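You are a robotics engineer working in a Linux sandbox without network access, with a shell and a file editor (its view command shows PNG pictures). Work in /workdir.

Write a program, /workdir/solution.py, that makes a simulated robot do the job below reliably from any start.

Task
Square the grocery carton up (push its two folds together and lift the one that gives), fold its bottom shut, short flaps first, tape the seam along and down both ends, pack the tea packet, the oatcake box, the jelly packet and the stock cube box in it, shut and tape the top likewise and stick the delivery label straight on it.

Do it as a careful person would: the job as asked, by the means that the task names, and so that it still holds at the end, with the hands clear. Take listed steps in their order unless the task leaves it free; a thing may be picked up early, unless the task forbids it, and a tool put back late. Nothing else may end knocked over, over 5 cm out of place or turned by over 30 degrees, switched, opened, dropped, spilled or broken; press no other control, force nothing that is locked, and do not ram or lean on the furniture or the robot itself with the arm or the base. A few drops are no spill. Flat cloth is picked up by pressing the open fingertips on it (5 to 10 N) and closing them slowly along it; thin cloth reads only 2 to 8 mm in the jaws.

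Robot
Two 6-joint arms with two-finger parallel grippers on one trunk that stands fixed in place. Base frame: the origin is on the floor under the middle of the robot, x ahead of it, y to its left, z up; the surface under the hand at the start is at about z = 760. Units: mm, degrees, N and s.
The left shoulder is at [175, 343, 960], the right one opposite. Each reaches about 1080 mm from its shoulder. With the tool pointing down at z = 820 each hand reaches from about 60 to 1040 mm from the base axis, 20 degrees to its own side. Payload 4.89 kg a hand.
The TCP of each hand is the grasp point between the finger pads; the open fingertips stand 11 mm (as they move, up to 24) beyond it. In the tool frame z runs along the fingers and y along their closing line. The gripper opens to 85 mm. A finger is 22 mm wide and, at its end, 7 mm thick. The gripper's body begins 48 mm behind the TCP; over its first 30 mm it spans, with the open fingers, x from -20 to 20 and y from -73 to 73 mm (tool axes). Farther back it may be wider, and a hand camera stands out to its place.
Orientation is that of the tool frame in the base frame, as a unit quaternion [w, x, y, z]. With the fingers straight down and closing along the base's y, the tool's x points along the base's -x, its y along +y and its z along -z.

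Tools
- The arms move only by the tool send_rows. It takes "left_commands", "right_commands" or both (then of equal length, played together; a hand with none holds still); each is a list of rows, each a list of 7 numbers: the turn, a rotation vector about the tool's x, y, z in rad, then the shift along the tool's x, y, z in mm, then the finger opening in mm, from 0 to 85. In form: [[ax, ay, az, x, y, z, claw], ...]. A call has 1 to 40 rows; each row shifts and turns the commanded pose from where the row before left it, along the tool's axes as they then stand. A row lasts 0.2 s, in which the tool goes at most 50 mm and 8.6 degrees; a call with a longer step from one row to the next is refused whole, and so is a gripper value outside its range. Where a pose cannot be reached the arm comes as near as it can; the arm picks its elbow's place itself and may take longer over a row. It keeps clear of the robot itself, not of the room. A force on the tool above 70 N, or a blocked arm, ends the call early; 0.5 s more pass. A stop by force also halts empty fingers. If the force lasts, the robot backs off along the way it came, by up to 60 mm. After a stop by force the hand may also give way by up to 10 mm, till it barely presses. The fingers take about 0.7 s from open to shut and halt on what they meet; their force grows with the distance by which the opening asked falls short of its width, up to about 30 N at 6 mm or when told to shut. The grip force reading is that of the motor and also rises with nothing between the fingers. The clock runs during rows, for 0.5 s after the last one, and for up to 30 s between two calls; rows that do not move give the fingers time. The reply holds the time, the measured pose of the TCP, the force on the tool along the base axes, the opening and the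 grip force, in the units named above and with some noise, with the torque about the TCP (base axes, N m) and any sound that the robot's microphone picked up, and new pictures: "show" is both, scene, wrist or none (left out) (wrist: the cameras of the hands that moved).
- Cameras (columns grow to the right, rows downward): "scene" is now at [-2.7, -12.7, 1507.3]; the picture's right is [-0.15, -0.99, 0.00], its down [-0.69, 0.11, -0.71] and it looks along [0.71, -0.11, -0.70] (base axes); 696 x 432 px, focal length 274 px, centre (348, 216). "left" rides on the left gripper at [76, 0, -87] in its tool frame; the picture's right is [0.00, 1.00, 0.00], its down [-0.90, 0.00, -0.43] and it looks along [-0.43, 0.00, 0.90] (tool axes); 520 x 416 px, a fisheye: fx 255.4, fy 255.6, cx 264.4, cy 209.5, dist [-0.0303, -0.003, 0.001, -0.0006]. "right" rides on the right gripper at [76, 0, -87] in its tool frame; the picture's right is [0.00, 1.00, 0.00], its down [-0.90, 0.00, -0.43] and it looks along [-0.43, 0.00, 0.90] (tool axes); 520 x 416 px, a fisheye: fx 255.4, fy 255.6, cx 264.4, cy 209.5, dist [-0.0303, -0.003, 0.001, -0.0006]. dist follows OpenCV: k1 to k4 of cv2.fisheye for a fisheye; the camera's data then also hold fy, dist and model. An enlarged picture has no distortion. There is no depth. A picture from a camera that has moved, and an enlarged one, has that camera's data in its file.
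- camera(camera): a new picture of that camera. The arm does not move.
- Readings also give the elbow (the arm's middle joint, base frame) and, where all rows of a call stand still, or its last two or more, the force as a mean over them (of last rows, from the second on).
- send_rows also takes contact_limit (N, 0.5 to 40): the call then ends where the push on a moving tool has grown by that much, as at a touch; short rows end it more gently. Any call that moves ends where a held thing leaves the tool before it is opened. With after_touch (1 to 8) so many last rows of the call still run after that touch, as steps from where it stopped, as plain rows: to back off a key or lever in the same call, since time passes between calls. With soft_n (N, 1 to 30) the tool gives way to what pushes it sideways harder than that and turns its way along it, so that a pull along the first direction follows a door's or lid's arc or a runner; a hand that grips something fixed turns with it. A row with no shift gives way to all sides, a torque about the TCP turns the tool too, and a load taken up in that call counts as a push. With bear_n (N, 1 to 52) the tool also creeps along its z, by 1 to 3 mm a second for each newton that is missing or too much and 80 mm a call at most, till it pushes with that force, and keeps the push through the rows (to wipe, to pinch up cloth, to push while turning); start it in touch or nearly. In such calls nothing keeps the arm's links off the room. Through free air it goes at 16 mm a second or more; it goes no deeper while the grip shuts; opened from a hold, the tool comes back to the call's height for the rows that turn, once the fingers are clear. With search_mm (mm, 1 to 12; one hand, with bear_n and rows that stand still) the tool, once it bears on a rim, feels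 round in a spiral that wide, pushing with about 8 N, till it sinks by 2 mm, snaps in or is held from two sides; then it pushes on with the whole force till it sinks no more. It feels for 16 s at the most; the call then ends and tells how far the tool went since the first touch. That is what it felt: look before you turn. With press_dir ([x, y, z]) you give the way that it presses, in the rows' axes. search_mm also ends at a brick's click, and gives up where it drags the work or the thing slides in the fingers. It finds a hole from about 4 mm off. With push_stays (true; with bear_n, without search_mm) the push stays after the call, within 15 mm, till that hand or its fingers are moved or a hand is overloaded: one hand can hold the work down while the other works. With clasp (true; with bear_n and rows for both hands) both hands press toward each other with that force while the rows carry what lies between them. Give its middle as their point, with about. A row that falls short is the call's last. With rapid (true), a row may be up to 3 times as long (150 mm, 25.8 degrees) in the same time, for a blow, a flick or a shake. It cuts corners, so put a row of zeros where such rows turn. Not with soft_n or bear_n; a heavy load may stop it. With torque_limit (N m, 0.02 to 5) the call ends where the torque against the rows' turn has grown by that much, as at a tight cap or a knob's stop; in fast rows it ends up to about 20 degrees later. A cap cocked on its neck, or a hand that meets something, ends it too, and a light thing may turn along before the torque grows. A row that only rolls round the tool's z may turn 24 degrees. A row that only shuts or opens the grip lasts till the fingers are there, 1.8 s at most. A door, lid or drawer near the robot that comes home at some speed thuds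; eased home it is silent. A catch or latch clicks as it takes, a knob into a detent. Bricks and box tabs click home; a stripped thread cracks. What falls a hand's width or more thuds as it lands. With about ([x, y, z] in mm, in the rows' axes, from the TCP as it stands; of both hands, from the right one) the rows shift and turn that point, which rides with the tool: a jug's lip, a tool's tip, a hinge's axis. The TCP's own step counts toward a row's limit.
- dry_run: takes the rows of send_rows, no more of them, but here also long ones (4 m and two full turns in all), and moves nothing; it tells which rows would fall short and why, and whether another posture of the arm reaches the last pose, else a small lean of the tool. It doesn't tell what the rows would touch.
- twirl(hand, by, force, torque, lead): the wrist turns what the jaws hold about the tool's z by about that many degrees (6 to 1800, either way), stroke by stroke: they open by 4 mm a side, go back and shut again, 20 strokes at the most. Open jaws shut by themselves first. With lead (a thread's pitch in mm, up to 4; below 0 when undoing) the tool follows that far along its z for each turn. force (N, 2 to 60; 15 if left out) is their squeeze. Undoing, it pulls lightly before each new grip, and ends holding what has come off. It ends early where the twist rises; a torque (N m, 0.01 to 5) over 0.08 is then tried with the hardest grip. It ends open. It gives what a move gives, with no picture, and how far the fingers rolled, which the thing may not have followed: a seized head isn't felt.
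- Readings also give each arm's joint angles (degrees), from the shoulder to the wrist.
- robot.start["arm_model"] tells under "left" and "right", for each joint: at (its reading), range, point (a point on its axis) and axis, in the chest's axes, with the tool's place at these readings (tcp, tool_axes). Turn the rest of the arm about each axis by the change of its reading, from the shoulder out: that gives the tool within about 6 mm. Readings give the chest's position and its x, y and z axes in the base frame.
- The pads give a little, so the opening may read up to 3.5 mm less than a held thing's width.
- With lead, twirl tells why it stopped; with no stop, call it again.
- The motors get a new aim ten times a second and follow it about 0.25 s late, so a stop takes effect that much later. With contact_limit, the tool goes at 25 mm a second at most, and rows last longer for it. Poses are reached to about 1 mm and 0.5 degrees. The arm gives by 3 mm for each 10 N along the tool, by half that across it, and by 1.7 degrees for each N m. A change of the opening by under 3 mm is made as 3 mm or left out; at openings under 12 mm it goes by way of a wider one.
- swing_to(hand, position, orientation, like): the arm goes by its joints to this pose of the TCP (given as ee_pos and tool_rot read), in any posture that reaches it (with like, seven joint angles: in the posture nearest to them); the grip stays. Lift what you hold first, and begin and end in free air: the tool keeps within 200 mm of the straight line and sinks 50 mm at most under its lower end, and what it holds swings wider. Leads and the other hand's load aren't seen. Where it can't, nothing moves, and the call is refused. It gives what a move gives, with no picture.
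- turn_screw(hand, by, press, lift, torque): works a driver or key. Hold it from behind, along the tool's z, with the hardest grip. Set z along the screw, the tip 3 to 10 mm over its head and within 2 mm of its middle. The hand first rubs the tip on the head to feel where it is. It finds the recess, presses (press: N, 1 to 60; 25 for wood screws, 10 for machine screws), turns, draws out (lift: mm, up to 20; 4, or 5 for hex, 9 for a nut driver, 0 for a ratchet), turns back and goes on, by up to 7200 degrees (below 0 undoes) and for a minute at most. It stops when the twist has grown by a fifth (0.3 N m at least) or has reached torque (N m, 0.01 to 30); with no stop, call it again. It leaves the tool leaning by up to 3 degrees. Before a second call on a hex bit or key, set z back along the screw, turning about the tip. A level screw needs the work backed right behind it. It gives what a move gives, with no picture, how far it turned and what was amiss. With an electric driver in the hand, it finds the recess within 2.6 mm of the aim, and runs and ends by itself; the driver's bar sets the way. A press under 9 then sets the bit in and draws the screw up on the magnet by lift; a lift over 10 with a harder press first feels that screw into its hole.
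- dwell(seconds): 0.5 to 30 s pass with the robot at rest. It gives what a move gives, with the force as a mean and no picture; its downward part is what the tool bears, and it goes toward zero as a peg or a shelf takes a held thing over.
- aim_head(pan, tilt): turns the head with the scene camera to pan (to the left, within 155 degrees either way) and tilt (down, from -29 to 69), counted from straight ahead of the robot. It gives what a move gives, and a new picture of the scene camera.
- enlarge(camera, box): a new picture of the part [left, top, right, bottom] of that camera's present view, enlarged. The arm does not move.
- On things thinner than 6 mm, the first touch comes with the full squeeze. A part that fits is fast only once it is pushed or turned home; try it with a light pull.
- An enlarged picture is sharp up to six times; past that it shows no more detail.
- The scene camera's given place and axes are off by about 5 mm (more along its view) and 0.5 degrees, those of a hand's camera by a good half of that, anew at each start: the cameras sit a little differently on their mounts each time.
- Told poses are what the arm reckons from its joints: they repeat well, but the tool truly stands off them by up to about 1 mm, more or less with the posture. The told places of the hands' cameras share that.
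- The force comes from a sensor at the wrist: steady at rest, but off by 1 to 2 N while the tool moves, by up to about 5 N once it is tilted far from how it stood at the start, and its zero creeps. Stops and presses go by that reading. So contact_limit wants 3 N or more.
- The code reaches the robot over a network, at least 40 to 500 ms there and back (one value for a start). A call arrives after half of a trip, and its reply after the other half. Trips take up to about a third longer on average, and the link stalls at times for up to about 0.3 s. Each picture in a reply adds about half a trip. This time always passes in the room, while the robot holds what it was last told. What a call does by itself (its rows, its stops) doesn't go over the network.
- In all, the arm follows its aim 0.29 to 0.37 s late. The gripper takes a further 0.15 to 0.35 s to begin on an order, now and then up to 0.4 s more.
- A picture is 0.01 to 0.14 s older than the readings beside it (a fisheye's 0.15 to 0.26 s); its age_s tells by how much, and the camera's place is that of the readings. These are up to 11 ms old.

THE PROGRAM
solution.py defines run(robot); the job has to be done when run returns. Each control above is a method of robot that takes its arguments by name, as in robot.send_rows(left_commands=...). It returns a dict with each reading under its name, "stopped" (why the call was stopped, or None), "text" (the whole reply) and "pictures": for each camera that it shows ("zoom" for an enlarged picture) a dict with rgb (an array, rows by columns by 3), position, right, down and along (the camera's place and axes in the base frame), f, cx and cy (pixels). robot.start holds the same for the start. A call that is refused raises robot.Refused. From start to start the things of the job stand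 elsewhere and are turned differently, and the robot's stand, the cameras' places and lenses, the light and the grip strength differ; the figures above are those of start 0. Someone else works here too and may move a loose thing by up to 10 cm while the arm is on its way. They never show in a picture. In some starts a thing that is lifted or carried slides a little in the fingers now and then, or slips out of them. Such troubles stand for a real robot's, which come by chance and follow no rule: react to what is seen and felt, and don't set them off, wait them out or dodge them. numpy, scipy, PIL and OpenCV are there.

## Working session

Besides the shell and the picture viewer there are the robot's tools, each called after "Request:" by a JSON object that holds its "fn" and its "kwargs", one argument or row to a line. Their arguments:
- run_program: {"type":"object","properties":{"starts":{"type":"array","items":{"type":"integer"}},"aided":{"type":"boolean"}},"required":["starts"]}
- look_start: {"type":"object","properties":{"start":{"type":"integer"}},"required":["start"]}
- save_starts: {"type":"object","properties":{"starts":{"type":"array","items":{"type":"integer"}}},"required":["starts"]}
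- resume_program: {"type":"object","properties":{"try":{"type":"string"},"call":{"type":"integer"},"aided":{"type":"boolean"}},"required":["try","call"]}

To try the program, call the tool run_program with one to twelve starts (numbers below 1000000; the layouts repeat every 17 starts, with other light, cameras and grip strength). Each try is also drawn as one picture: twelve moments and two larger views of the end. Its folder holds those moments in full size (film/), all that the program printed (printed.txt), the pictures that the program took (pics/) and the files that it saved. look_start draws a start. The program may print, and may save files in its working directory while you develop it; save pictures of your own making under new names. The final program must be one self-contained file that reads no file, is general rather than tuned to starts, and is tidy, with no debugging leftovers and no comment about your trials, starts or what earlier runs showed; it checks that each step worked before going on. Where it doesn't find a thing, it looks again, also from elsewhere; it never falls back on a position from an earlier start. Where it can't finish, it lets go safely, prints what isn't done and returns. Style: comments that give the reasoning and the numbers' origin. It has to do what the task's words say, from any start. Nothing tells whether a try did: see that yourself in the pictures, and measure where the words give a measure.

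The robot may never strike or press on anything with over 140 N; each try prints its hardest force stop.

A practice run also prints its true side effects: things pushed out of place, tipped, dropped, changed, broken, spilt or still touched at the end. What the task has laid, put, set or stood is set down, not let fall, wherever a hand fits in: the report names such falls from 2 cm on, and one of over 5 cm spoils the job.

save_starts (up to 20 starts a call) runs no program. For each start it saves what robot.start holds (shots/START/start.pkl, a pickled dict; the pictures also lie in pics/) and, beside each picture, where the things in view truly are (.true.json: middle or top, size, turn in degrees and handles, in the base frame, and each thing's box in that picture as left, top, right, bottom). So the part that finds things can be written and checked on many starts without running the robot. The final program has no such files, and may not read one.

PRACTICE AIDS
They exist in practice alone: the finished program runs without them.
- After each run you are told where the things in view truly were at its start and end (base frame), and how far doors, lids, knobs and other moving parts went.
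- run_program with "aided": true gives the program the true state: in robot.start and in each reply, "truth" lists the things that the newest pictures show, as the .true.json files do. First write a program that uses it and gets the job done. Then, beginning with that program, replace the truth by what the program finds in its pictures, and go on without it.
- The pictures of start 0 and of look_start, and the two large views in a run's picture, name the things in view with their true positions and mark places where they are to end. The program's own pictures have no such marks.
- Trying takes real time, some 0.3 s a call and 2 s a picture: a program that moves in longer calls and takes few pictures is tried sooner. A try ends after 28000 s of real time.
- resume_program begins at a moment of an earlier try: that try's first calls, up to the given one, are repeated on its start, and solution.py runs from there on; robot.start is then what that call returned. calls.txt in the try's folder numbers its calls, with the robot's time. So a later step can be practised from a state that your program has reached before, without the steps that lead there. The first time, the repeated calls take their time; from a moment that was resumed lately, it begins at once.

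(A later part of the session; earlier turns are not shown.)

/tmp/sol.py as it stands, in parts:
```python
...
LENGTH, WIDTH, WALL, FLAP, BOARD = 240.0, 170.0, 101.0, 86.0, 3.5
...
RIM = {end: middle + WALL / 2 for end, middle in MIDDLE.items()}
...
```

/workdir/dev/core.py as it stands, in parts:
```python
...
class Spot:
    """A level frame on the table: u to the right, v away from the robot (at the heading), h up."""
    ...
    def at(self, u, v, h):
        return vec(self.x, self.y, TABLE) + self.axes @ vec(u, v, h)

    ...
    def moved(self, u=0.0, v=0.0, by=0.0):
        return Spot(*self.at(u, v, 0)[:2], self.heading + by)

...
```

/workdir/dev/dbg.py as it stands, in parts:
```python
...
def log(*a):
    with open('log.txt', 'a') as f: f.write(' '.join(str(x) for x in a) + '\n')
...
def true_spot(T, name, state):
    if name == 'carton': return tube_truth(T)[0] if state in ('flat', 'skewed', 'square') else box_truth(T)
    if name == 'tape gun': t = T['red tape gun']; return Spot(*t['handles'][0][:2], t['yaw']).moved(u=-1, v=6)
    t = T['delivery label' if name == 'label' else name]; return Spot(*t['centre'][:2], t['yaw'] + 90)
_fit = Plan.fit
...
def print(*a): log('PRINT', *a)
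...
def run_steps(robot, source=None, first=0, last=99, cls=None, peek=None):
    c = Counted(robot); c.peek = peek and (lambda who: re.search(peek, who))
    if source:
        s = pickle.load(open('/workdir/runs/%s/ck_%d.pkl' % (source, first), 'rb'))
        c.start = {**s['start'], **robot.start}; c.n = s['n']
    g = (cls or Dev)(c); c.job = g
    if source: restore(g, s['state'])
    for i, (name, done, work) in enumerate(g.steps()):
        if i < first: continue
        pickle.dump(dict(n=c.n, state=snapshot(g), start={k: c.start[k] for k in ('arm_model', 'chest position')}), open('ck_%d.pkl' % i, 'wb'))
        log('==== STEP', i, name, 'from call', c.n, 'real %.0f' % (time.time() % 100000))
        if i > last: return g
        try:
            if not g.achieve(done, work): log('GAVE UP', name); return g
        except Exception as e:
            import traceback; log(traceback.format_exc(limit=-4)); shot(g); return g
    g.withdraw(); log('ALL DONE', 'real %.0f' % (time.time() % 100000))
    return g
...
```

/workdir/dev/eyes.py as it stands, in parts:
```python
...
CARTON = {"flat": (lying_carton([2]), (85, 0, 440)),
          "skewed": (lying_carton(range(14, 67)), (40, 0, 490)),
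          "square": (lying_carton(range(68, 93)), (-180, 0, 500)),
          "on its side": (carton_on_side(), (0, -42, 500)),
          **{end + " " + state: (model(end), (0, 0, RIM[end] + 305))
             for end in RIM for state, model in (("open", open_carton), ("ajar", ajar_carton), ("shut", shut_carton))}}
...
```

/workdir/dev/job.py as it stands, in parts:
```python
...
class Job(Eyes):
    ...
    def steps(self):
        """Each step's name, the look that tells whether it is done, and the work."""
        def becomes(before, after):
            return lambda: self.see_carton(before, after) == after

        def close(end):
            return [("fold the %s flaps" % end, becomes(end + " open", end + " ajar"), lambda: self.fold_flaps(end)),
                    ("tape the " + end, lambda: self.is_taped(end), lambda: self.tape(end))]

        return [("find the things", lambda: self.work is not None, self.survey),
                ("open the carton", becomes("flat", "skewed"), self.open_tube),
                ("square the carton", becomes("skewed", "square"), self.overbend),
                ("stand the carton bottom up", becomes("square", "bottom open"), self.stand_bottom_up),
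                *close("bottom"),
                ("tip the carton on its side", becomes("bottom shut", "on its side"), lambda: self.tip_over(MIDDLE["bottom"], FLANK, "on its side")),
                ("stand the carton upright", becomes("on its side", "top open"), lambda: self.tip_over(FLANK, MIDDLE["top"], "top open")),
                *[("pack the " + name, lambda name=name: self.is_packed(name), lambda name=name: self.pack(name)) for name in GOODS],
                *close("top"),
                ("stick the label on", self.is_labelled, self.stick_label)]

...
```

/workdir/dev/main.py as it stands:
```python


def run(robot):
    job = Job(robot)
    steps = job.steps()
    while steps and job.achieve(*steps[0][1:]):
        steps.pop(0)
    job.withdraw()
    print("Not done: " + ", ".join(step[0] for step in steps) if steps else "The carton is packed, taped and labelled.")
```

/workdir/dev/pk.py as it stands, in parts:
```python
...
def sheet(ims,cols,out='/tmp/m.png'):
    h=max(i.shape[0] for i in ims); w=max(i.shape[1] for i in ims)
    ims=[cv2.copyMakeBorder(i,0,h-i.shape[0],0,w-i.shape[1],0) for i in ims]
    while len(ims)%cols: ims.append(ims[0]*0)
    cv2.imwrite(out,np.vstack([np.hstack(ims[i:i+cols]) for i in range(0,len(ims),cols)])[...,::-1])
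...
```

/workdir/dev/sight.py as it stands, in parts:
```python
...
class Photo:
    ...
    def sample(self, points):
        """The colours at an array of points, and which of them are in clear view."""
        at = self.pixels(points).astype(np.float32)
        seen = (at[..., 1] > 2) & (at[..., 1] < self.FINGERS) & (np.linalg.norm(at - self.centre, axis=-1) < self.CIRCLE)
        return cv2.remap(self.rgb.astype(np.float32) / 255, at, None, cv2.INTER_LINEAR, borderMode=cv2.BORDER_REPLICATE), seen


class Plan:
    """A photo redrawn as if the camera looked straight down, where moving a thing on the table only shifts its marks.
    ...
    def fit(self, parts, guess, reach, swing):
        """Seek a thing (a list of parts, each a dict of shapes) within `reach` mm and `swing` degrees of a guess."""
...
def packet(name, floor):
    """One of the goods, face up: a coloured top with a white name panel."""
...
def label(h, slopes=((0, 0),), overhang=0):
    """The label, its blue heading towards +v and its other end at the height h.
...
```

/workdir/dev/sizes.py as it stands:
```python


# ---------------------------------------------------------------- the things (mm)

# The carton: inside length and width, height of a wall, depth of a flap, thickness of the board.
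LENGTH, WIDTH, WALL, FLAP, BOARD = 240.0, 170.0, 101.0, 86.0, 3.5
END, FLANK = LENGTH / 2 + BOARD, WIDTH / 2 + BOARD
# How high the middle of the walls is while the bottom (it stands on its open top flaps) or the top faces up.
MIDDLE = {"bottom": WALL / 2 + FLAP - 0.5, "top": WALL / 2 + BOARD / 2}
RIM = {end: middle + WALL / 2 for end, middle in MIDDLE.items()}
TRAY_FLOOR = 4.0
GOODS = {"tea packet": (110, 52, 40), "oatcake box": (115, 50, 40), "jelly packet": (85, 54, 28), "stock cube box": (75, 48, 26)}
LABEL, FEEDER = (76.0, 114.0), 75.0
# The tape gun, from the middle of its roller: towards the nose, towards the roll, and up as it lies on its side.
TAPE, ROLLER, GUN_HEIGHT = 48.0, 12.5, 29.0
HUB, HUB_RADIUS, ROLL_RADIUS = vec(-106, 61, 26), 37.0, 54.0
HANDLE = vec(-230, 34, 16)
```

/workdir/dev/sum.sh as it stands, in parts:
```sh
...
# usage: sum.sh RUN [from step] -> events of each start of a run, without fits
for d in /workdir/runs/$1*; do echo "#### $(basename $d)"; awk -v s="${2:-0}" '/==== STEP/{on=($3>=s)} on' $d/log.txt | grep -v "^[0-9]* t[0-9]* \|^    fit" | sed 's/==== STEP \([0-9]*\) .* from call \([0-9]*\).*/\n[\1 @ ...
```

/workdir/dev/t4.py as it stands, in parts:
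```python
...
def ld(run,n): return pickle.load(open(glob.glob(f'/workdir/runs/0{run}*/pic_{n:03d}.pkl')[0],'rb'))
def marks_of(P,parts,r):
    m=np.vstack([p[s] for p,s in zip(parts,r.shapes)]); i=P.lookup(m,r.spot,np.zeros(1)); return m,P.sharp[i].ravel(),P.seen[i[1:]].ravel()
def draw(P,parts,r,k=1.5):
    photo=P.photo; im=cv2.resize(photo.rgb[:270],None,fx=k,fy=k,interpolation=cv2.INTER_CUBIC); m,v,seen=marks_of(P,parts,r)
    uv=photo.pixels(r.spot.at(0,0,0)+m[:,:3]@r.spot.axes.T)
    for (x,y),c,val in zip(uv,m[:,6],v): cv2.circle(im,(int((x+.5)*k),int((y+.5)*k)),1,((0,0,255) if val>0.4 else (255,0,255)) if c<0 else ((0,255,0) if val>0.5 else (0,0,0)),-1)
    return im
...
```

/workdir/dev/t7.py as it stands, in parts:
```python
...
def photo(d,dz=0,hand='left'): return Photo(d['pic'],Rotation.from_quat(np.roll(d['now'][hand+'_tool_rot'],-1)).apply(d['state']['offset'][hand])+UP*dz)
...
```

```bash
cd /workdir/dev
mkdir -p old/v4; cp core.py sizes.py sight.py eyes.py job.py main.py dbg.py old/v4/
cat > ev.py <<'E'
# usage: ev.py RUN -> troubles, worst sighting errors and qualities
import sys,re,glob,collections,numpy as np
err=collections.defaultdict(list); q=collections.defaultdict(list); other=collections.defaultdict(list); bare=[]; fmax=collections.defaultdict(float)
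for d in sorted(glob.glob('/workdir/runs/'+sys.argv[1]+'*')):
    ev=[]; step=0; fits=[]; guns=[]
    for l in open(d+'/log.txt'):
        l=l.rstrip()
        if m:=re.match(r'==== STEP (\d+).*call (\d+)',l): step=int(m[1])
        elif m:=re.match(r'\s+fit (.*) \(.*q (\S+) (\S+)',l):
            fits.append((m[1],float(m[2]),float(m[3])))
            if m[1] in('is_labelled','stick_label','is_packed') and float(m[2])>0.3: q[m[1]].append((float(m[2]),float(m[3])))
        elif m:=re.match(r'\s+SEEN (carton|tape gun|label|\w+ packet|.*? box) (.*?)( err (\S+),(\S+) (\S+))?$',l):
            if m[3] and step>0 and m[2]!='on its side': err[m[2]].append([float(m[i]) for i in (4,5,6)])
            for f in fits[-2:]:
                (q if f[0]==m[2] else other)[f[0]].append(f[1:])
            fits=[]
        elif m:=re.match(r'\s+GUN turn (\S+)',l): guns.append(m[1])
        elif 'OFFSET' in l: ev.append(re.sub(r'\s+',' ',l[9:]))
        elif m:=re.match(r'\s+bare (\d+) \[(.*)\]',l):
            bare.append(float(m[2].split()[-1]))
            if int(m[1]): ev.append('s%d %s'%(step,l.strip()))
        elif re.match('PRINT|GAVE|ALL|Traceback|\w+Error',l): ev.append('s%d %s'%(step,l.replace('PRINT Trouble: ','')[:70]))
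        elif 'MOVED' in l and 'carton' not in l and (step<8 or step>12 or 'gun' in l or 'feeder' in l) and not(step==14 and 'delivery' in l):
            a,b=[np.array(x.split(','),float) for x in re.findall(r'(\S+) -> (\S+)',l)[0]]
            if np.abs(a-b)[:3].max()>8: ev.append('s%d %s'%(step,l.strip().replace('.0','')))
        elif m:=re.match(r'\d+ t\d+ (\S+)',l):
            for F in re.findall(r' F(\S+)',l): k=re.sub(r'.*<','',m[1]).split(':')[0]; fmax[k]=max(fmax[k],np.linalg.norm(np.array(F.split(','),float)))
    print(d.split('/')[-1],'gun',' '.join(guns),'|','; '.join(ev))
if len(sys.argv)>2:
    for k,v in q.items(): print('%-15s q min %s'%(k,np.min(v,0)),'other max %.2f'%np.max(other[k],0)[0] if k in other and k in err else '','err max',np.abs(err[k]).max(0) if k in err else '')
    print('bare max',max(bare),{k:round(v) for k,v in fmax.items()})
E
python3 ev.py 048 1
```

```text
048_start10 gun 19.9 19.8 19.9 20.1 19.6 19.8 |  [ 0.6 3.3 -2.6];  [ 2.7 4.1 -8.1]; s11 the stock cube box is nowhere to be seen; s11 the stock cube box is nowhere to be seen; s11 the stock cube box is nowhere to be seen; s14 ALL DONE real 54005
048_start11 gun 19.6 22.7 48.8 19.7 23.4 29.2 |  [-2. 1.6 -1.1];  [-1.3 -1.3 -3.1]; s14 ALL DONE real 53888
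048_start13 gun 20.2 30.1 47.0 20.4 32.9 34.0 |  [-4.1 -1.5 -0.5];  [ 1.9 -0.7 -0.6]; s14 ALL DONE real 53839
048_start15 gun 19.6 19.9 19.8 19.4 19.8 19.6 |  [-2.4 3.2 4. ];  [ 1.5 0.3 -3.1]; s14 ALL DONE real 53880
048_start16 gun 20.0 19.8 19.9 19.9 20.0 21.4 |  [-3.4 0.5 1.4];  [-0.6 -0.3 1.9]; s10 the jelly packet slipped out of the fingers; s14 ALL DONE real 53978
048_start3 gun 19.4 19.7 21.8 19.8 20.2 20.6 |  [ 2.3 3.1 -1.5];  [-0.1 -2.1 -5. ]; s14 ALL DONE real 53755
048_start6 gun 20.3 20.0 20.2 20.0 20.1 20.1 |  [ 0.1 3.4 -1.3];  [ 1.4 2.9 -1.9]; s14 ALL DONE real 53735
048_start8 gun 19.8 19.8 19.5 19.6 19.7 19.5 |  [-2.4 1.9 1.9];  [ 7.3 1.2 -4.7]; s14 ALL DONE real 53935
tea packet      q min [0.86 1.  ]  err max [1.1 1.1 0.7]
tape gun        q min [0.76 0.65]  err max [1.8 1.3 0.8]
flat            q min [0.62 0.69] other max 0.12 err max [4.1 2.5 0.5]
skewed          q min [0.63 0.66] other max 0.22 err max [2.6 2.5 0.9]
square          q min [0.56 0.99] other max 0.26 err max [3.3 1.8 1.3]
bottom open     q min [0.5  0.94] other max 0.18 err max [2.3 1.2 0.6]
bottom ajar     q min [0.55 0.85] other max 0.36 err max [1.  1.  0.5]
bottom shut     q min [0.57 0.94] other max 0.22 err max [2.  0.7 0.7]
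on its side     q min [0.6 1. ]  err max 
top open        q min [0.46 0.97] other max 0.20 err max [1.4 1.8 0.3]
is_packed       q min [0.47 0.17]  err max 
oatcake box     q min [0.88 1.  ] other max 0.85 err max [1.  1.4 0.8]
jelly packet    q min [0.86 1.  ] other max 0.85 err max [1.5 1.  0.8]
stock cube box  q min [0.78 0.98] other max 0.77 err max [0.9 1.2 1.5]
top ajar        q min [0.54 0.95] other max 0.30 err max [1.6 1.  0.5]
top shut        q min [0.48 0.81] other max 0.28 err max [1.9 1.  0.5]
label           q min [0.77 1.  ] other max 0.79 err max [0.8 1.5 1.1]
stick_label     q min [0.37 1.  ]  err max 
is_labelled     q min [0.66 1.  ]  err max 
bare max 93.0 {'survey': 1, 'calibrate': 2, 'scan': 1, 'see_carton': 3, 'open_tube': 14, 'slide_flat': 2, 'overbend': 25, 'stand_bottom_up': 9, 'clasp': 2, 'slide_to': 11, 'fold_flaps': 12, 'is_taped': 3, 'see': 2, 'take_gun': 3, 'tape': 33, 'measure_gun': 21, 'stroke': 30, 'put_back': 4, 'tip_over': 14, 'is_packed': 3, 'pack': 4, 'withdraw': 2, 'is_labelled': 3, 'stick_label': 21}/workdir/dev/ev.py:22: SyntaxWarning: invalid escape sequence '\w'
  elif re.match('PRINT|GAVE|ALL|Traceback|\w+Error',l): ev.append('s%d %s'%(step,l.replace('PRINT Trouble: ','')[:70]))
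```

```bash
cd /workdir/dev; sed -i "s/re.match('PRINT|/re.match(r'PRINT|/" ev.py; awk '/STEP 11/{on=1} /STEP 12/{on=0} on' ../runs/048_start10/log.txt | grep "fit stock\|fit is_p\|t0 see:" | cut -c1-90 | grep -v t0 | awk '{print $2,$(NF-2),$(NF-1)}' | tr '\n' ';'; echo; grep -h -B1 "fit stock" ../runs/048_start10/log.txt | grep camera | cut -c1-20 | head -4| tr '\n' ';'; echo; for d in ../runs/048*; do echo -n "${d##*_}: "; grep "GUN" $d/log.txt | sed -n '2p' | sed 's/.*err//' | tr '\n' ' '; grep -B1 "fit stick_label" $d/log.txt | sed 's/ t0 .*//; s/.*deg)//' | tr '\n' ' '; grep "fit is_packed" $d/log.txt | awk '$(NF-2)>0.3{printf "%s/%s ", $(NF-2),$(NF-1)}'; echo; done; grep -B1 "fit flat.* 0\.6. [0-9.]*s\|fit skewed.* 0\.6. [0-9.]*s" ../runs/048*/log.txt | cut -c1-110 | grep -v "^--" | head -8
```

```text
is_packed 0.78 0.17;stock 0.85 1.00;is_packed 0.82 0.56;stock 0.04 0.25;stock 0.05 0.25;stock 0.05 0.25;stock 0.09 0.23;stock 0.24 0.09;is_packed 0.81 0.54;stock 0.05 0.25;stock 0.05 0.25;stock 0.06 0.35;stock 0.09 0.23;stock 0.26 0.09;is_packed 0.83 0.56;stock 0.04 0.25;stock 0.06 0.25;stock 0.05 0.25;stock 0.05 0.25;stock 0.27 0.09;is_packed 0.82 0.63;
332 t0 see:705<pack:;348 t0 see:705<pack:;351 t0 see:705<pack:;354 t0 see:705<pack:;
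start10:  [ 0.4  0.  -1.1] true handle [-234.7   33.2   -2.2]     MOVED delivery label 709.0,-488.0,835.0,-90.0,0.0 -> 654.0,-63.0,915.0,30.0,35.0  [(20, 12)] q 0.43 1.00 0.1s 0.87/1.00 0.53/0.25 0.87/0.96 0.50/0.25 0.82/0.90 0.78/0.17 0.82/0.56 0.81/0.54 0.83/0.56 0.82/0.63 
start11:  [ 0.2  0.  -0.5] true handle [-234.8   34.7    0.1]     MOVED delivery label 660.0,-544.0,835.0,-85.0,0.0 -> 655.0,-66.0,915.0,29.0,35.0  [(20, 12)] q 0.39 1.00 0.1s 0.89/1.00 0.50/0.28 0.87/1.00 0.52/0.25 0.84/0.98 0.80/0.25 0.85/0.96 
start13:  [-0.2 -0.   0.6] true handle [-236.9   33.7   -1.9]     MOVED delivery label 716.0,-493.0,835.0,-89.0,0.0 -> 674.0,-66.0,916.0,30.0,34.0  [(20, 12)] q 0.46 1.00 0.1s 0.87/1.00 0.50/0.25 0.87/0.97 0.53/0.24 0.84/0.92 0.81/0.17 0.85/0.70 
start15:  [ 0.6  0.  -1.6] true handle [-234.9   35.4   -0.4]     MOVED delivery label 719.0,-476.0,835.0,-91.0,0.0 -> 656.0,-67.0,916.0,30.0,35.0  [(20, 12)] q 0.40 1.00 0.1s 0.88/1.00 0.87/1.00 0.50/0.25 0.83/0.92 0.78/0.18 0.85/0.84 
start16:  [ 0.4  0.  -1. ] true handle [-235.7   34.2    0.4]     MOVED delivery label 719.0,-476.0,835.0,-91.0,0.0 -> 660.0,-66.0,916.0,31.0,35.0  [(20, 10)] q 0.40 1.00 0.1s 0.88/1.00 0.51/0.28 0.88/1.00 0.53/0.25 0.52/0.25 0.83/0.95 0.80/0.21 0.85/0.94 
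start3:  [-0.3 -0.   0.9] true handle [-234.5   33.5    0.4]     MOVED delivery label 739.0,-523.0,835.0,-89.0,0.0 -> 653.0,-66.0,917.0,29.0,35.0  [(20, 12)] q 0.42 1.00 0.1s 0.87/1.00 0.52/0.25 0.87/1.00 0.51/0.25 0.82/0.93 0.78/0.18 0.83/0.77 
start6:  [-0. -0.  0.] true handle [-236.    34.3   -0.5]     MOVED delivery label 718.0,-482.0,835.0,-85.0,0.0 -> 671.0,-67.0,916.0,29.0,35.0  [(20, 10)] q 0.37 1.00 0.1s 0.86/1.00 0.48/0.25 0.85/1.00 0.47/0.25 0.79/0.94 0.77/0.22 0.78/0.88 
start8:  [ 0.5  0.  -1.4] true handle [-235.5   34.     0.4]     MOVED delivery label 869.0,-570.0,835.0,-86.0,0.0 -> 707.0,-68.0,913.0,29.0,35.0  [(20, 12)] q 0.46 1.00 0.1s 0.86/1.00 0.50/0.25 0.87/1.00 0.47/0.25 0.80/0.94 0.75/0.23 0.81/0.95 
../runs/048_start8/log.txt-36 t0 see_carton:711 camera bbf=0 btf=0 bw=178 fbf=0 ftf=0 in [768.0, 2.0, 848.0] y
../runs/048_start8/log.txt:    fit flat (814.8, 1.7, -0.8 deg) [2.0] q 0.62 0.69 0.0s
../runs/048_start8/log.txt-    fit flat (796.4, -115.0, -2.7 deg) [2.0] q 0.09 0.70 0.0s
../runs/048_start8/log.txt:    fit skewed (814.7, -84.4, -1.7 deg) [34.0] q 0.63 0.66 0.8s
../runs/048_start8/log.txt-55 t0 see_carton:711 camera bbf=0 btf=0 bw=144 fbf=-0 ftf=0 in [768.0, -81.0, 849.0
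../runs/048_start8/log.txt:    fit skewed (814.7, -83.8, -1.9 deg) [34.0] q 0.64 0.66 1.2s
```

```bash
cd /workdir/dev; grep -h "camera" ../runs/048_start10/log.txt | grep "is_packed\|stick_label" | cut -d' ' -f1,3 | tr '\n' ' '; grep -h camera ../runs/048_start6/log.txt | grep stick_label | cut -d' ' -f1,3; cat > t8.py <<'E'
from t7 import *
ims=[]
d=ld('48_start8',36); P=Plan(photo(d)); t=true_spot(d['truth'],'carton','flat'); parts=CARTON['flat'][0]; r=P.fit(parts,t,20,5); ims.append(draw(P,parts,r,1.6))
hs=lambda P,p: (cv2.cvtColor(P.photo.sample(p[None])[0],cv2.COLOR_RGB2HSV)[0]*[1,100,100]).round().astype(int)
m,v,s=marks_of(P,parts,r); print(hs(P,(r.spot.at(0,0,0)+m[:,:3]@r.spot.axes.T)[m[:,6]>=0]).T)
d=ld('48_start10',345); P=Plan(photo(d)); t=true_spot(d['truth'],'stock cube box',0); parts=packet('stock cube box',35); r=P.fit(parts,t,20,5); ims.append(draw(P,parts,r,4.8)[280:712,900:1732])
m,v,s=marks_of(P,parts,r); print(hs(P,(r.spot.at(0,0,0)+m[:,:3]@r.spot.axes.T)[m[:,6]>=0]).T)
for run in ('48_start6','48_start11'):
  n=[int(l.split()[0]) for l in open(f'/workdir/runs/0{run}/log.txt') if 'camera' in l and ' t0 stick_label' in l][0]
  d=ld(run,n); P=Plan(photo(d)); c=Spot(*d['state']['carton'][1:]); parts=label(RIM['top']+BOARD/2+79,[(20,s) for s in range(6,36,2)]); r=P.fit(parts,c.moved(-8,-46,90),30,15); ims.append(draw(P,parts,r,4)[300:732,650:1482]); print(r)
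sheet(ims,2)
E
python3 t8.py
```

```text
268 see_carton:711<is_packed:1216 286 see_carton:711<is_packed:1216 289 see_carton:711<is_packed:1216 306 see_carton:711<is_packed:1216 309 see_carton:711<is_packed:1216 326 see_carton:711<is_packed:1216 329 see_carton:711<is_packed:1216 345 see_carton:711<is_packed:1216 366 see_carton:711<is_packed:1216 387 see_carton:711<is_packed:1216 408 see_carton:711<is_packed:1216 544 see:705<stick_label:1256 554 stick_label:1277 475 see:705<stick_label:1256
485 stick_label:1277
[[39 39 37 37 38 37 38 38 37 36 36 35 37 37 37 38 38 38 38 38 38 37 38 37]
 [26 27 26 30 33 32 33 32 27 26 28 20 11 21 25 25 25 25 26 27 25 26 26 25]
 [77 76 77 73 72 72 72 72 72 73 74 76 82 77 75 79 77 78 77 77 77 78 76 77]]
[[42 42 42 41 40 40 39 37 44 44 44 42 42 42 41 38 45 46 45 44 45 44 42 40 35 34 34 33 31 32 32 33]
 [66 64 61 56 55 55 58 59 73 70 68 64 62 63 66 73 80 78 77 76 73 76 76 81 27 26 28 32 23 23 24 29]
 [71 72 73 75 71 68 63 55 68 70 73 71 68 69 62 55 71 72 73 72 70 68 61 56 76 76 74 65 75 75 73 64]]
Sighting(spot=(668.0, -63.2, 118.7 deg), shapes=[(20, 10)], edges=np.float32(0.37052447), colours=np.float32(1.0))
Sighting(spot=(651.4, -60.0, 118.5 deg), shapes=[(20, 12)], edges=np.float32(0.38523185), colours=np.float32(1.0))
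```

```bash
cd /workdir; ls; ls dev; wc -l dev/core.py dev/sizes.py dev/sight.py dev/eyes.py dev/job.py dev/main.py
```

```text
__pycache__
dev
notes
pics
runs
shots
solution.py
start0
all.sh
clear.py
core.py
dbg.py
ev.py
eyes.py
eyes0.py
fake.py
fk.py
geo.py
job.py
lay.py
log.sh
main.py
mk.sh
mont.py
old
orth.py
ortho.py
pk.py
pv.py
r0.py
res.sh
sight.py
sizes.py
sum.sh
t1.py
t2.py
t3.py
t4.py
t5.py
t6.py
t7.py
t8.py
x1.py
x2.py
  310 dev/core.py
   17 dev/sizes.py
  280 dev/sight.py
  142 dev/eyes.py
  551 dev/job.py
    9 dev/main.py
 1309 total
```

```bash
cd /workdir/dev; cat core.py sizes.py main.py; cat mk.sh all.sh res.sh
```

```text
import math
import re
from collections import namedtuple
from contextlib import suppress

import cv2
import numpy as np
from scipy.optimize import least_squares
from scipy.spatial.transform import Rotation

HANDS = ("left", "right")
SIDE = {"left": -1.0, "right": 1.0}
UP = np.array([0.0, 0.0, 1.0])
TABLE = 760.0


class Trouble(Exception):
    """A step did not go as it should."""


# ---------------------------------------------------------------- geometry

def sin(degrees):
    return math.sin(math.radians(degrees))


def cos(degrees):
    return math.cos(math.radians(degrees))


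def vec(*a):
    return np.array(a, float)


def unit(v):
    v = np.asarray(v, float)
    return v / np.linalg.norm(v)


def turn(axis, degrees):
    return Rotation.from_rotvec(unit(axis) * math.radians(degrees)).as_matrix()


def turn_between(Ra, Rb):
    """The rotation vector, in Ra's axes, that takes Ra to Rb."""
    return Rotation.from_matrix(Ra.T @ Rb).as_rotvec()


def blend(a, b, t):
    """The pose that lies the fraction t of the way from pose a to pose b."""
    return a[0] + (b[0] - a[0]) * t, a[1] @ Rotation.from_rotvec(turn_between(a[1], b[1]) * t).as_matrix()


def shifted(pose, by):
    return (pose[0] + by, *pose[1:])


def frame(along, camera):
    """The tool orientation with the fingers along one direction and the camera as near to another side as can be."""
    z = unit(along)
    y = unit(np.cross(z, camera))
    return np.column_stack([np.cross(y, z), y, z])


def tip_reach(opening):
    """How far the fingertips stand beyond the TCP: 11 mm open, 24 mm shut, on the arc of the 57 mm finger links."""
    return 24.0 - 56.9 + math.sqrt(57.15 ** 2 - (opening / 2 - 5.2) ** 2)


class Spot:
    """A level frame on the table: u to the right, v away from the robot (at the heading), h up."""

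    def __init__(self, x, y, heading):
        self.x, self.y, self.heading = float(x), float(y), float(heading)
        self.V = vec(cos(heading), sin(heading), 0)
        self.U = np.cross(self.V, UP)
        self.axes = np.column_stack([self.U, self.V, UP])

    def at(self, u, v, h):
        return vec(self.x, self.y, TABLE) + self.axes @ vec(u, v, h)

    def local(self, point):
        return self.axes.T @ (point - self.at(0, 0, 0))

    def moved(self, u=0.0, v=0.0, by=0.0):
        return Spot(*self.at(u, v, 0)[:2], self.heading + by)

    def towards(self, other, t):
        return Spot(self.x + (other.x - self.x) * t, self.y + (other.y - self.y) * t, self.heading + (other.heading - self.heading) * t)

    def apart(self, other):
        return math.hypot(other.x - self.x, other.y - self.y)

    def tip(self, point, along, camera, opening, corner=(0.0, 0.0)):
        """The pose that puts a point of the fingertips' end face (corner, in tool x and y) at a place of this frame."""
        R = self.axes @ frame(along, camera)
        return self.at(*point) - R @ vec(*corner, tip_reach(opening)), R, opening

    def __repr__(self):
        return "(%.1f, %.1f, %.1f deg)" % (self.x, self.y, self.heading)


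# ---------------------------------------------------------------- arms

class Arm:
    """Forward and inverse kinematics from the model that the robot gives at the start."""

    def __init__(self, start, hand):
        model = start["arm_model"][hand]
        chest = np.array(start["chest position"], float)
        self.live = [i for i, a in enumerate(model["axis"]) if np.linalg.norm(a) > 0.5]
        self.at = np.array(model["at"], float)[self.live]
        self.range = np.array(model["range"], float)[self.live]
        self.point = np.array(model["point"], float)[self.live] + chest
        self.axis = np.array([unit(model["axis"][i]) for i in self.live])
        self.tcp = np.array(model["tcp"], float) + chest
        self.tool = Rotation.from_matrix(np.array(model["tool_axes"], float).T).as_matrix()

    def forward(self, q):
        """The tool's place and orientation, and each joint's point and axis."""
        turns = Rotation.from_rotvec(self.axis * np.radians(q - self.at)[:, None]).as_matrix()
        R, t = np.eye(3), np.zeros(3)
        points, axes = [], []
        for p, a, Ri in zip(self.point, self.axis, turns):
            points.append(R @ p + t)
            axes.append(R @ a)
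            t = t + R @ (p - Ri @ p)
            R = R @ Ri
        return R @ self.tcp + t, R @ self.tool, np.array(points), np.array(axes)

    def follow(self, pose, q):
        """The joint angles for a pose near to the posture q, or None; 300 mm weigh as much as one radian."""
        q = np.array(q, float)
        for _ in range(60):
            p, R, points, axes = self.forward(q)
            error = np.r_[(pose[0] - p) / 300, R @ turn_between(R, pose[1])]
            if np.linalg.norm(error) < 1e-3:
                return q
            J = np.vstack([np.cross(axes, p - points).T / 300, axes.T])
            step = np.linalg.solve(J.T @ J + 1e-4 * np.eye(6), J.T @ error)
            q += np.degrees(step * min(1.0, 0.3 / np.abs(step).max()))
        return None

    def posture(self, pose):
        """The elbow-up joint angles for a pose, or None. The roll is left to the end, since only the last joint makes it."""
        q = vec(0, 30, 90, 120, 90, 0)
        p, R = self.forward(q)[:2]
        swung = Rotation.align_vectors([pose[1][:, 2]], [R[:, 2]])[0].as_matrix() @ R
        for t in np.linspace(0.2, 1, 5):
            q = self.follow(blend((p, R), (pose[0], swung), t), q)
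            if q is None:
                return None
        q[5] += math.degrees(turn_between(swung, pose[1]) @ swung.T @ self.forward(q)[3][5])
        q[5] = (q[5] + 180) % 360 - 180
        return q

    def reaches(self, pose):
        """Whether the arm gets there with some room at each joint's end and without its elbow stretched."""
        q = self.posture(pose)
        return q is not None and q[2] > 25 and bool(np.all((q > self.range[:, 0] + 4) & (q < self.range[:, 1] - 4)))


class Rig:
    """Moves the hands through poses (position, orientation[, opening]) given in the base frame."""

    def __init__(self, robot):
        self.robot = robot
        self.now = robot.start
        self.arm = {h: Arm(robot.start, h) for h in HANDS}
        self.aim = {h: self.pose(h) for h in HANDS}
        self.opening = {h: min(85.0, self.width(h)) for h in HANDS}
        self.carries = {}
        self.zero = {h: np.zeros(3) for h in HANDS}

    def pose(self, hand):
        w, x, y, z = self.now[hand + "_tool_rot"]
        return np.array(self.now[hand + "_ee_pos"], float), Rotation.from_quat([x, y, z, w]).as_matrix()

    def force(self, hand):
        return np.array(self.now[hand + "_ft_force"], float)

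    def width(self, hand):
        return float(self.now[hand + "_width"])

    def settle(self, hands=HANDS):
        """Take the measured poses as the commanded ones: right in free air and after a stop."""
        for hand in hands:
            self.aim[hand] = self.pose(hand)

    def subdivide(self, paths, step, spin):
        """Each hand's poses row by row; the hands reach their n-th waypoints together."""
        last = {h: (*self.aim[h], self.opening[h]) for h in paths}
        rows = {h: [] for h in paths}
        for k in range(max(map(len, paths.values()))):
            goals = {h: (*path[min(k, len(path) - 1)], last[h][2])[:3] for h, path in paths.items()}
            count = max(max(np.linalg.norm(goals[h][0] - last[h][0]) / step,
                            math.degrees(np.linalg.norm(turn_between(last[h][1], goals[h][1]))) / spin) for h in paths)
            count = max(1, math.ceil(count - 1e-6))
            for h in paths:
                rows[h] += [(*blend(last[h], goals[h], i / count), goals[h][2]) for i in range(1, count + 1)]
            last = goals
        return rows

    def send(self, poses, **options):
        commands = {}
        for hand, path in poses.items():
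            commands[hand + "_commands"] = rows = []
            for p, R, opening in path:
                p0, R0 = self.aim[hand]
                rows.append([*turn_between(R0, R).tolist(), *(R0.T @ (p - p0)).tolist(), float(opening)])
                self.aim[hand], self.opening[hand] = (p, R), opening
        self.now = self.robot.send_rows(**commands, **options)

    def move(self, left=(), right=(), step=45.0, spin=8.0, **options):
        """Play the hands' waypoints together. True if a touch ended the move (only with contact_limit)."""
        paths = {h: list(path) for h, path in zip(HANDS, (left, right)) if len(path)}
        while all(paths.values()):
            poses = self.subdivide(paths, step, spin)
            self.send({h: rows[:40] for h, rows in poses.items()}, **options)
            stop, done = self.now["stopped"], 40
            if stop or "out of reach" in self.now["text"]:
                # A stop makes the robot forget what both hands were told, so a resting hand's push has to be given anew.
                resting = {h: [self.aim[h]] * len(poses[next(iter(poses))]) for h in HANDS}
                poses = {**resting, **poses}
                self.settle()
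                if not stop:
                    raise Trouble("an arm could not reach where it had to go")
                let_go = re.search(r"row (\d+) \((left|right) hand\): the held thing left", stop)
                if not let_go:
                    if "contact_limit" in options:
                        return True
                    raise Trouble("an arm met something on its way")
                # The robot also reports this when two open fingers just lift off a surface.
                if let_go[2] in self.carries:
                    raise Trouble("the %s slipped out of the fingers" % self.carries.pop(let_go[2]))
                done = int(let_go[1]) - 1
            paths = {h: rows[done:] for h, rows in poses.items()}
        return False

    def route(self, hand, waypoints):
        """Straight lines through the waypoints, with the turns that the joints would make, so that none runs out."""
        arm, path = self.arm[hand], []
        last, q0 = self.aim[hand], np.array(self.now[hand + "_joint angles"], float)[arm.live]
        for goal in waypoints:
            q1 = arm.posture(goal)
            if q1 is None:
                raise Trouble("a place is out of the %s arm's reach" % hand)
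            for t in (0.25, 0.5, 0.75):
                path.append((last[0] + (goal[0] - last[0]) * t, arm.forward(q0 + (q1 - q0) * t)[1], *goal[2:]))
            path.append(goal)
            last, q0 = goal, q1
        return path

    def travel(self, left=(), right=(), **options):
        """A move through free air, which ends at rest."""
        ways = {h: way for h, way in zip(HANDS, (left, right)) if len(way)}
        self.settle(ways)
        return self.move(**{h: self.route(h, way) + [way[-1]] for h, way in ways.items()}, **options)

    def together(self, pairs, **options):
        left, right = zip(*pairs)
        return self.move(left=left, right=right, **options)

    def here(self, hand, by=(0, 0, 0), opening=None):
        """The hand's commanded pose, shifted."""
        return self.aim[hand][0] + by, self.aim[hand][1], self.opening[hand] if opening is None else opening

    def grip(self, **openings):
        """Set the fingers and wait for them: they start up to 0.75 s late."""
        self.move(**{h: [self.here(h, opening=o)] * 4 for h, o in openings.items()})

    def touch(self, hand, by, limit=4.0, step=2.0):
        """Feel along a line. How far the hand went until it touched, or None."""
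        start = self.pose(hand)[0]
        if self.move(**{hand: [self.here(hand, by)]}, step=step, contact_limit=limit):
            return float((self.pose(hand)[0] - start) @ unit(by))
        return None

    def tare(self, hand):
        """Note what the force sensor reads in free air: its zero shifts as the tool tilts."""
        self.move(**{hand: [self.here(hand)] * 3})
        self.zero[hand] = self.force(hand)

    def push(self, hand, direction):
        return float((self.zero[hand] - self.force(hand)) @ direction)

    def bear(self, hand, direction, newtons, most=12.0):
        """Creep along a direction until the hand pushes with that force; how far it went.

        Unlike a touch this stops nothing, so the other hand keeps its own push. Arm and fingers give by about 0.5 mm a newton.
        """
        went = 0.0
        for _ in range(14):
            lack = newtons - self.push(hand, direction)
            if -0.35 * newtons < lack < 0.12 * newtons:
                return went
            step = float(np.clip(lack * 0.5, -3, max(3, 0.3 * newtons)))
            went += step
            if went > most:
                break
            self.move(**{hand: [self.here(hand, direction * step)] * 4})
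        raise Trouble("the %s hand found nothing to press on" % hand)

    def stroke(self, hand, by, direction, newtons, stage):
        """Slide or roll along a surface, and mend the push after every stage; how far it crept."""
        count, crept = math.ceil(np.linalg.norm(by) / stage), self.bear(hand, direction, newtons, 8)
        for _ in range(count):
            self.move(**{hand: [self.here(hand, by / count)] * 3}, step=4)
            crept += self.bear(hand, direction, newtons, 8)
        return crept


# ---------------------------------------------------------------- the things (mm)

# The carton: inside length and width, height of a wall, depth of a flap, thickness of the board.
LENGTH, WIDTH, WALL, FLAP, BOARD = 240.0, 170.0, 101.0, 86.0, 3.5
END, FLANK = LENGTH / 2 + BOARD, WIDTH / 2 + BOARD
# How high the middle of the walls is while the bottom (it stands on its open top flaps) or the top faces up.
MIDDLE = {"bottom": WALL / 2 + FLAP - 0.5, "top": WALL / 2 + BOARD / 2}
RIM = {end: middle + WALL / 2 for end, middle in MIDDLE.items()}
TRAY_FLOOR = 4.0
GOODS = {"tea packet": (110, 52, 40), "oatcake box": (115, 50, 40), "jelly packet": (85, 54, 28), "stock cube box": (75, 48, 26)}
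LABEL, FEEDER = (76.0, 114.0), 75.0
# The tape gun, from the middle of its roller: towards the nose, towards the roll, and up as it lies on its side.
TAPE, ROLLER, GUN_HEIGHT = 48.0, 12.5, 29.0
HUB, HUB_RADIUS, ROLL_RADIUS = vec(-106, 61, 26), 37.0, 54.0
HANDLE = vec(-230, 34, 16)


def run(robot):
    job = Job(robot)
    steps = job.steps()
    while steps and job.achieve(*steps[0][1:]):
        steps.pop(0)
    job.withdraw()
    print("Not done: " + ", ".join(step[0] for step in steps) if steps else "The carton is packed, taped and labelled.")
#!/bin/bash
# usage: mk.sh file...   -> solution.py
cd /workdir/dev; cat "$@" > ../solution.py; python3 -m py_compile ../solution.py
#!/bin/bash
# usage: all.sh [last step]  -> dev build from the start
cd /workdir/dev; printf "\n\ndef run(robot):\n    run_steps(robot, last=%s)\n" ${1:-99} > /tmp/r.py
./mk.sh core.py sizes.py sight.py eyes.py job.py dbg.py /tmp/r.py
#!/bin/bash
# usage: res.sh RUN first [last] [peek regex] -> builds solution.py for resuming, prints the call number
cd /workdir/dev; src=$(basename $(ls -d ../runs/$1*)); printf "\n\ndef run(robot):\n    run_steps(robot, '%s', %s, %s, peek='%s')\n" $src $2 ${3:-99} "$4" > /tmp/r.py
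./mk.sh core.py sizes.py sight.py eyes.py job.py dbg.py /tmp/r.py; echo $src; grep "STEP $2 " ../runs/$src/log.txt
```

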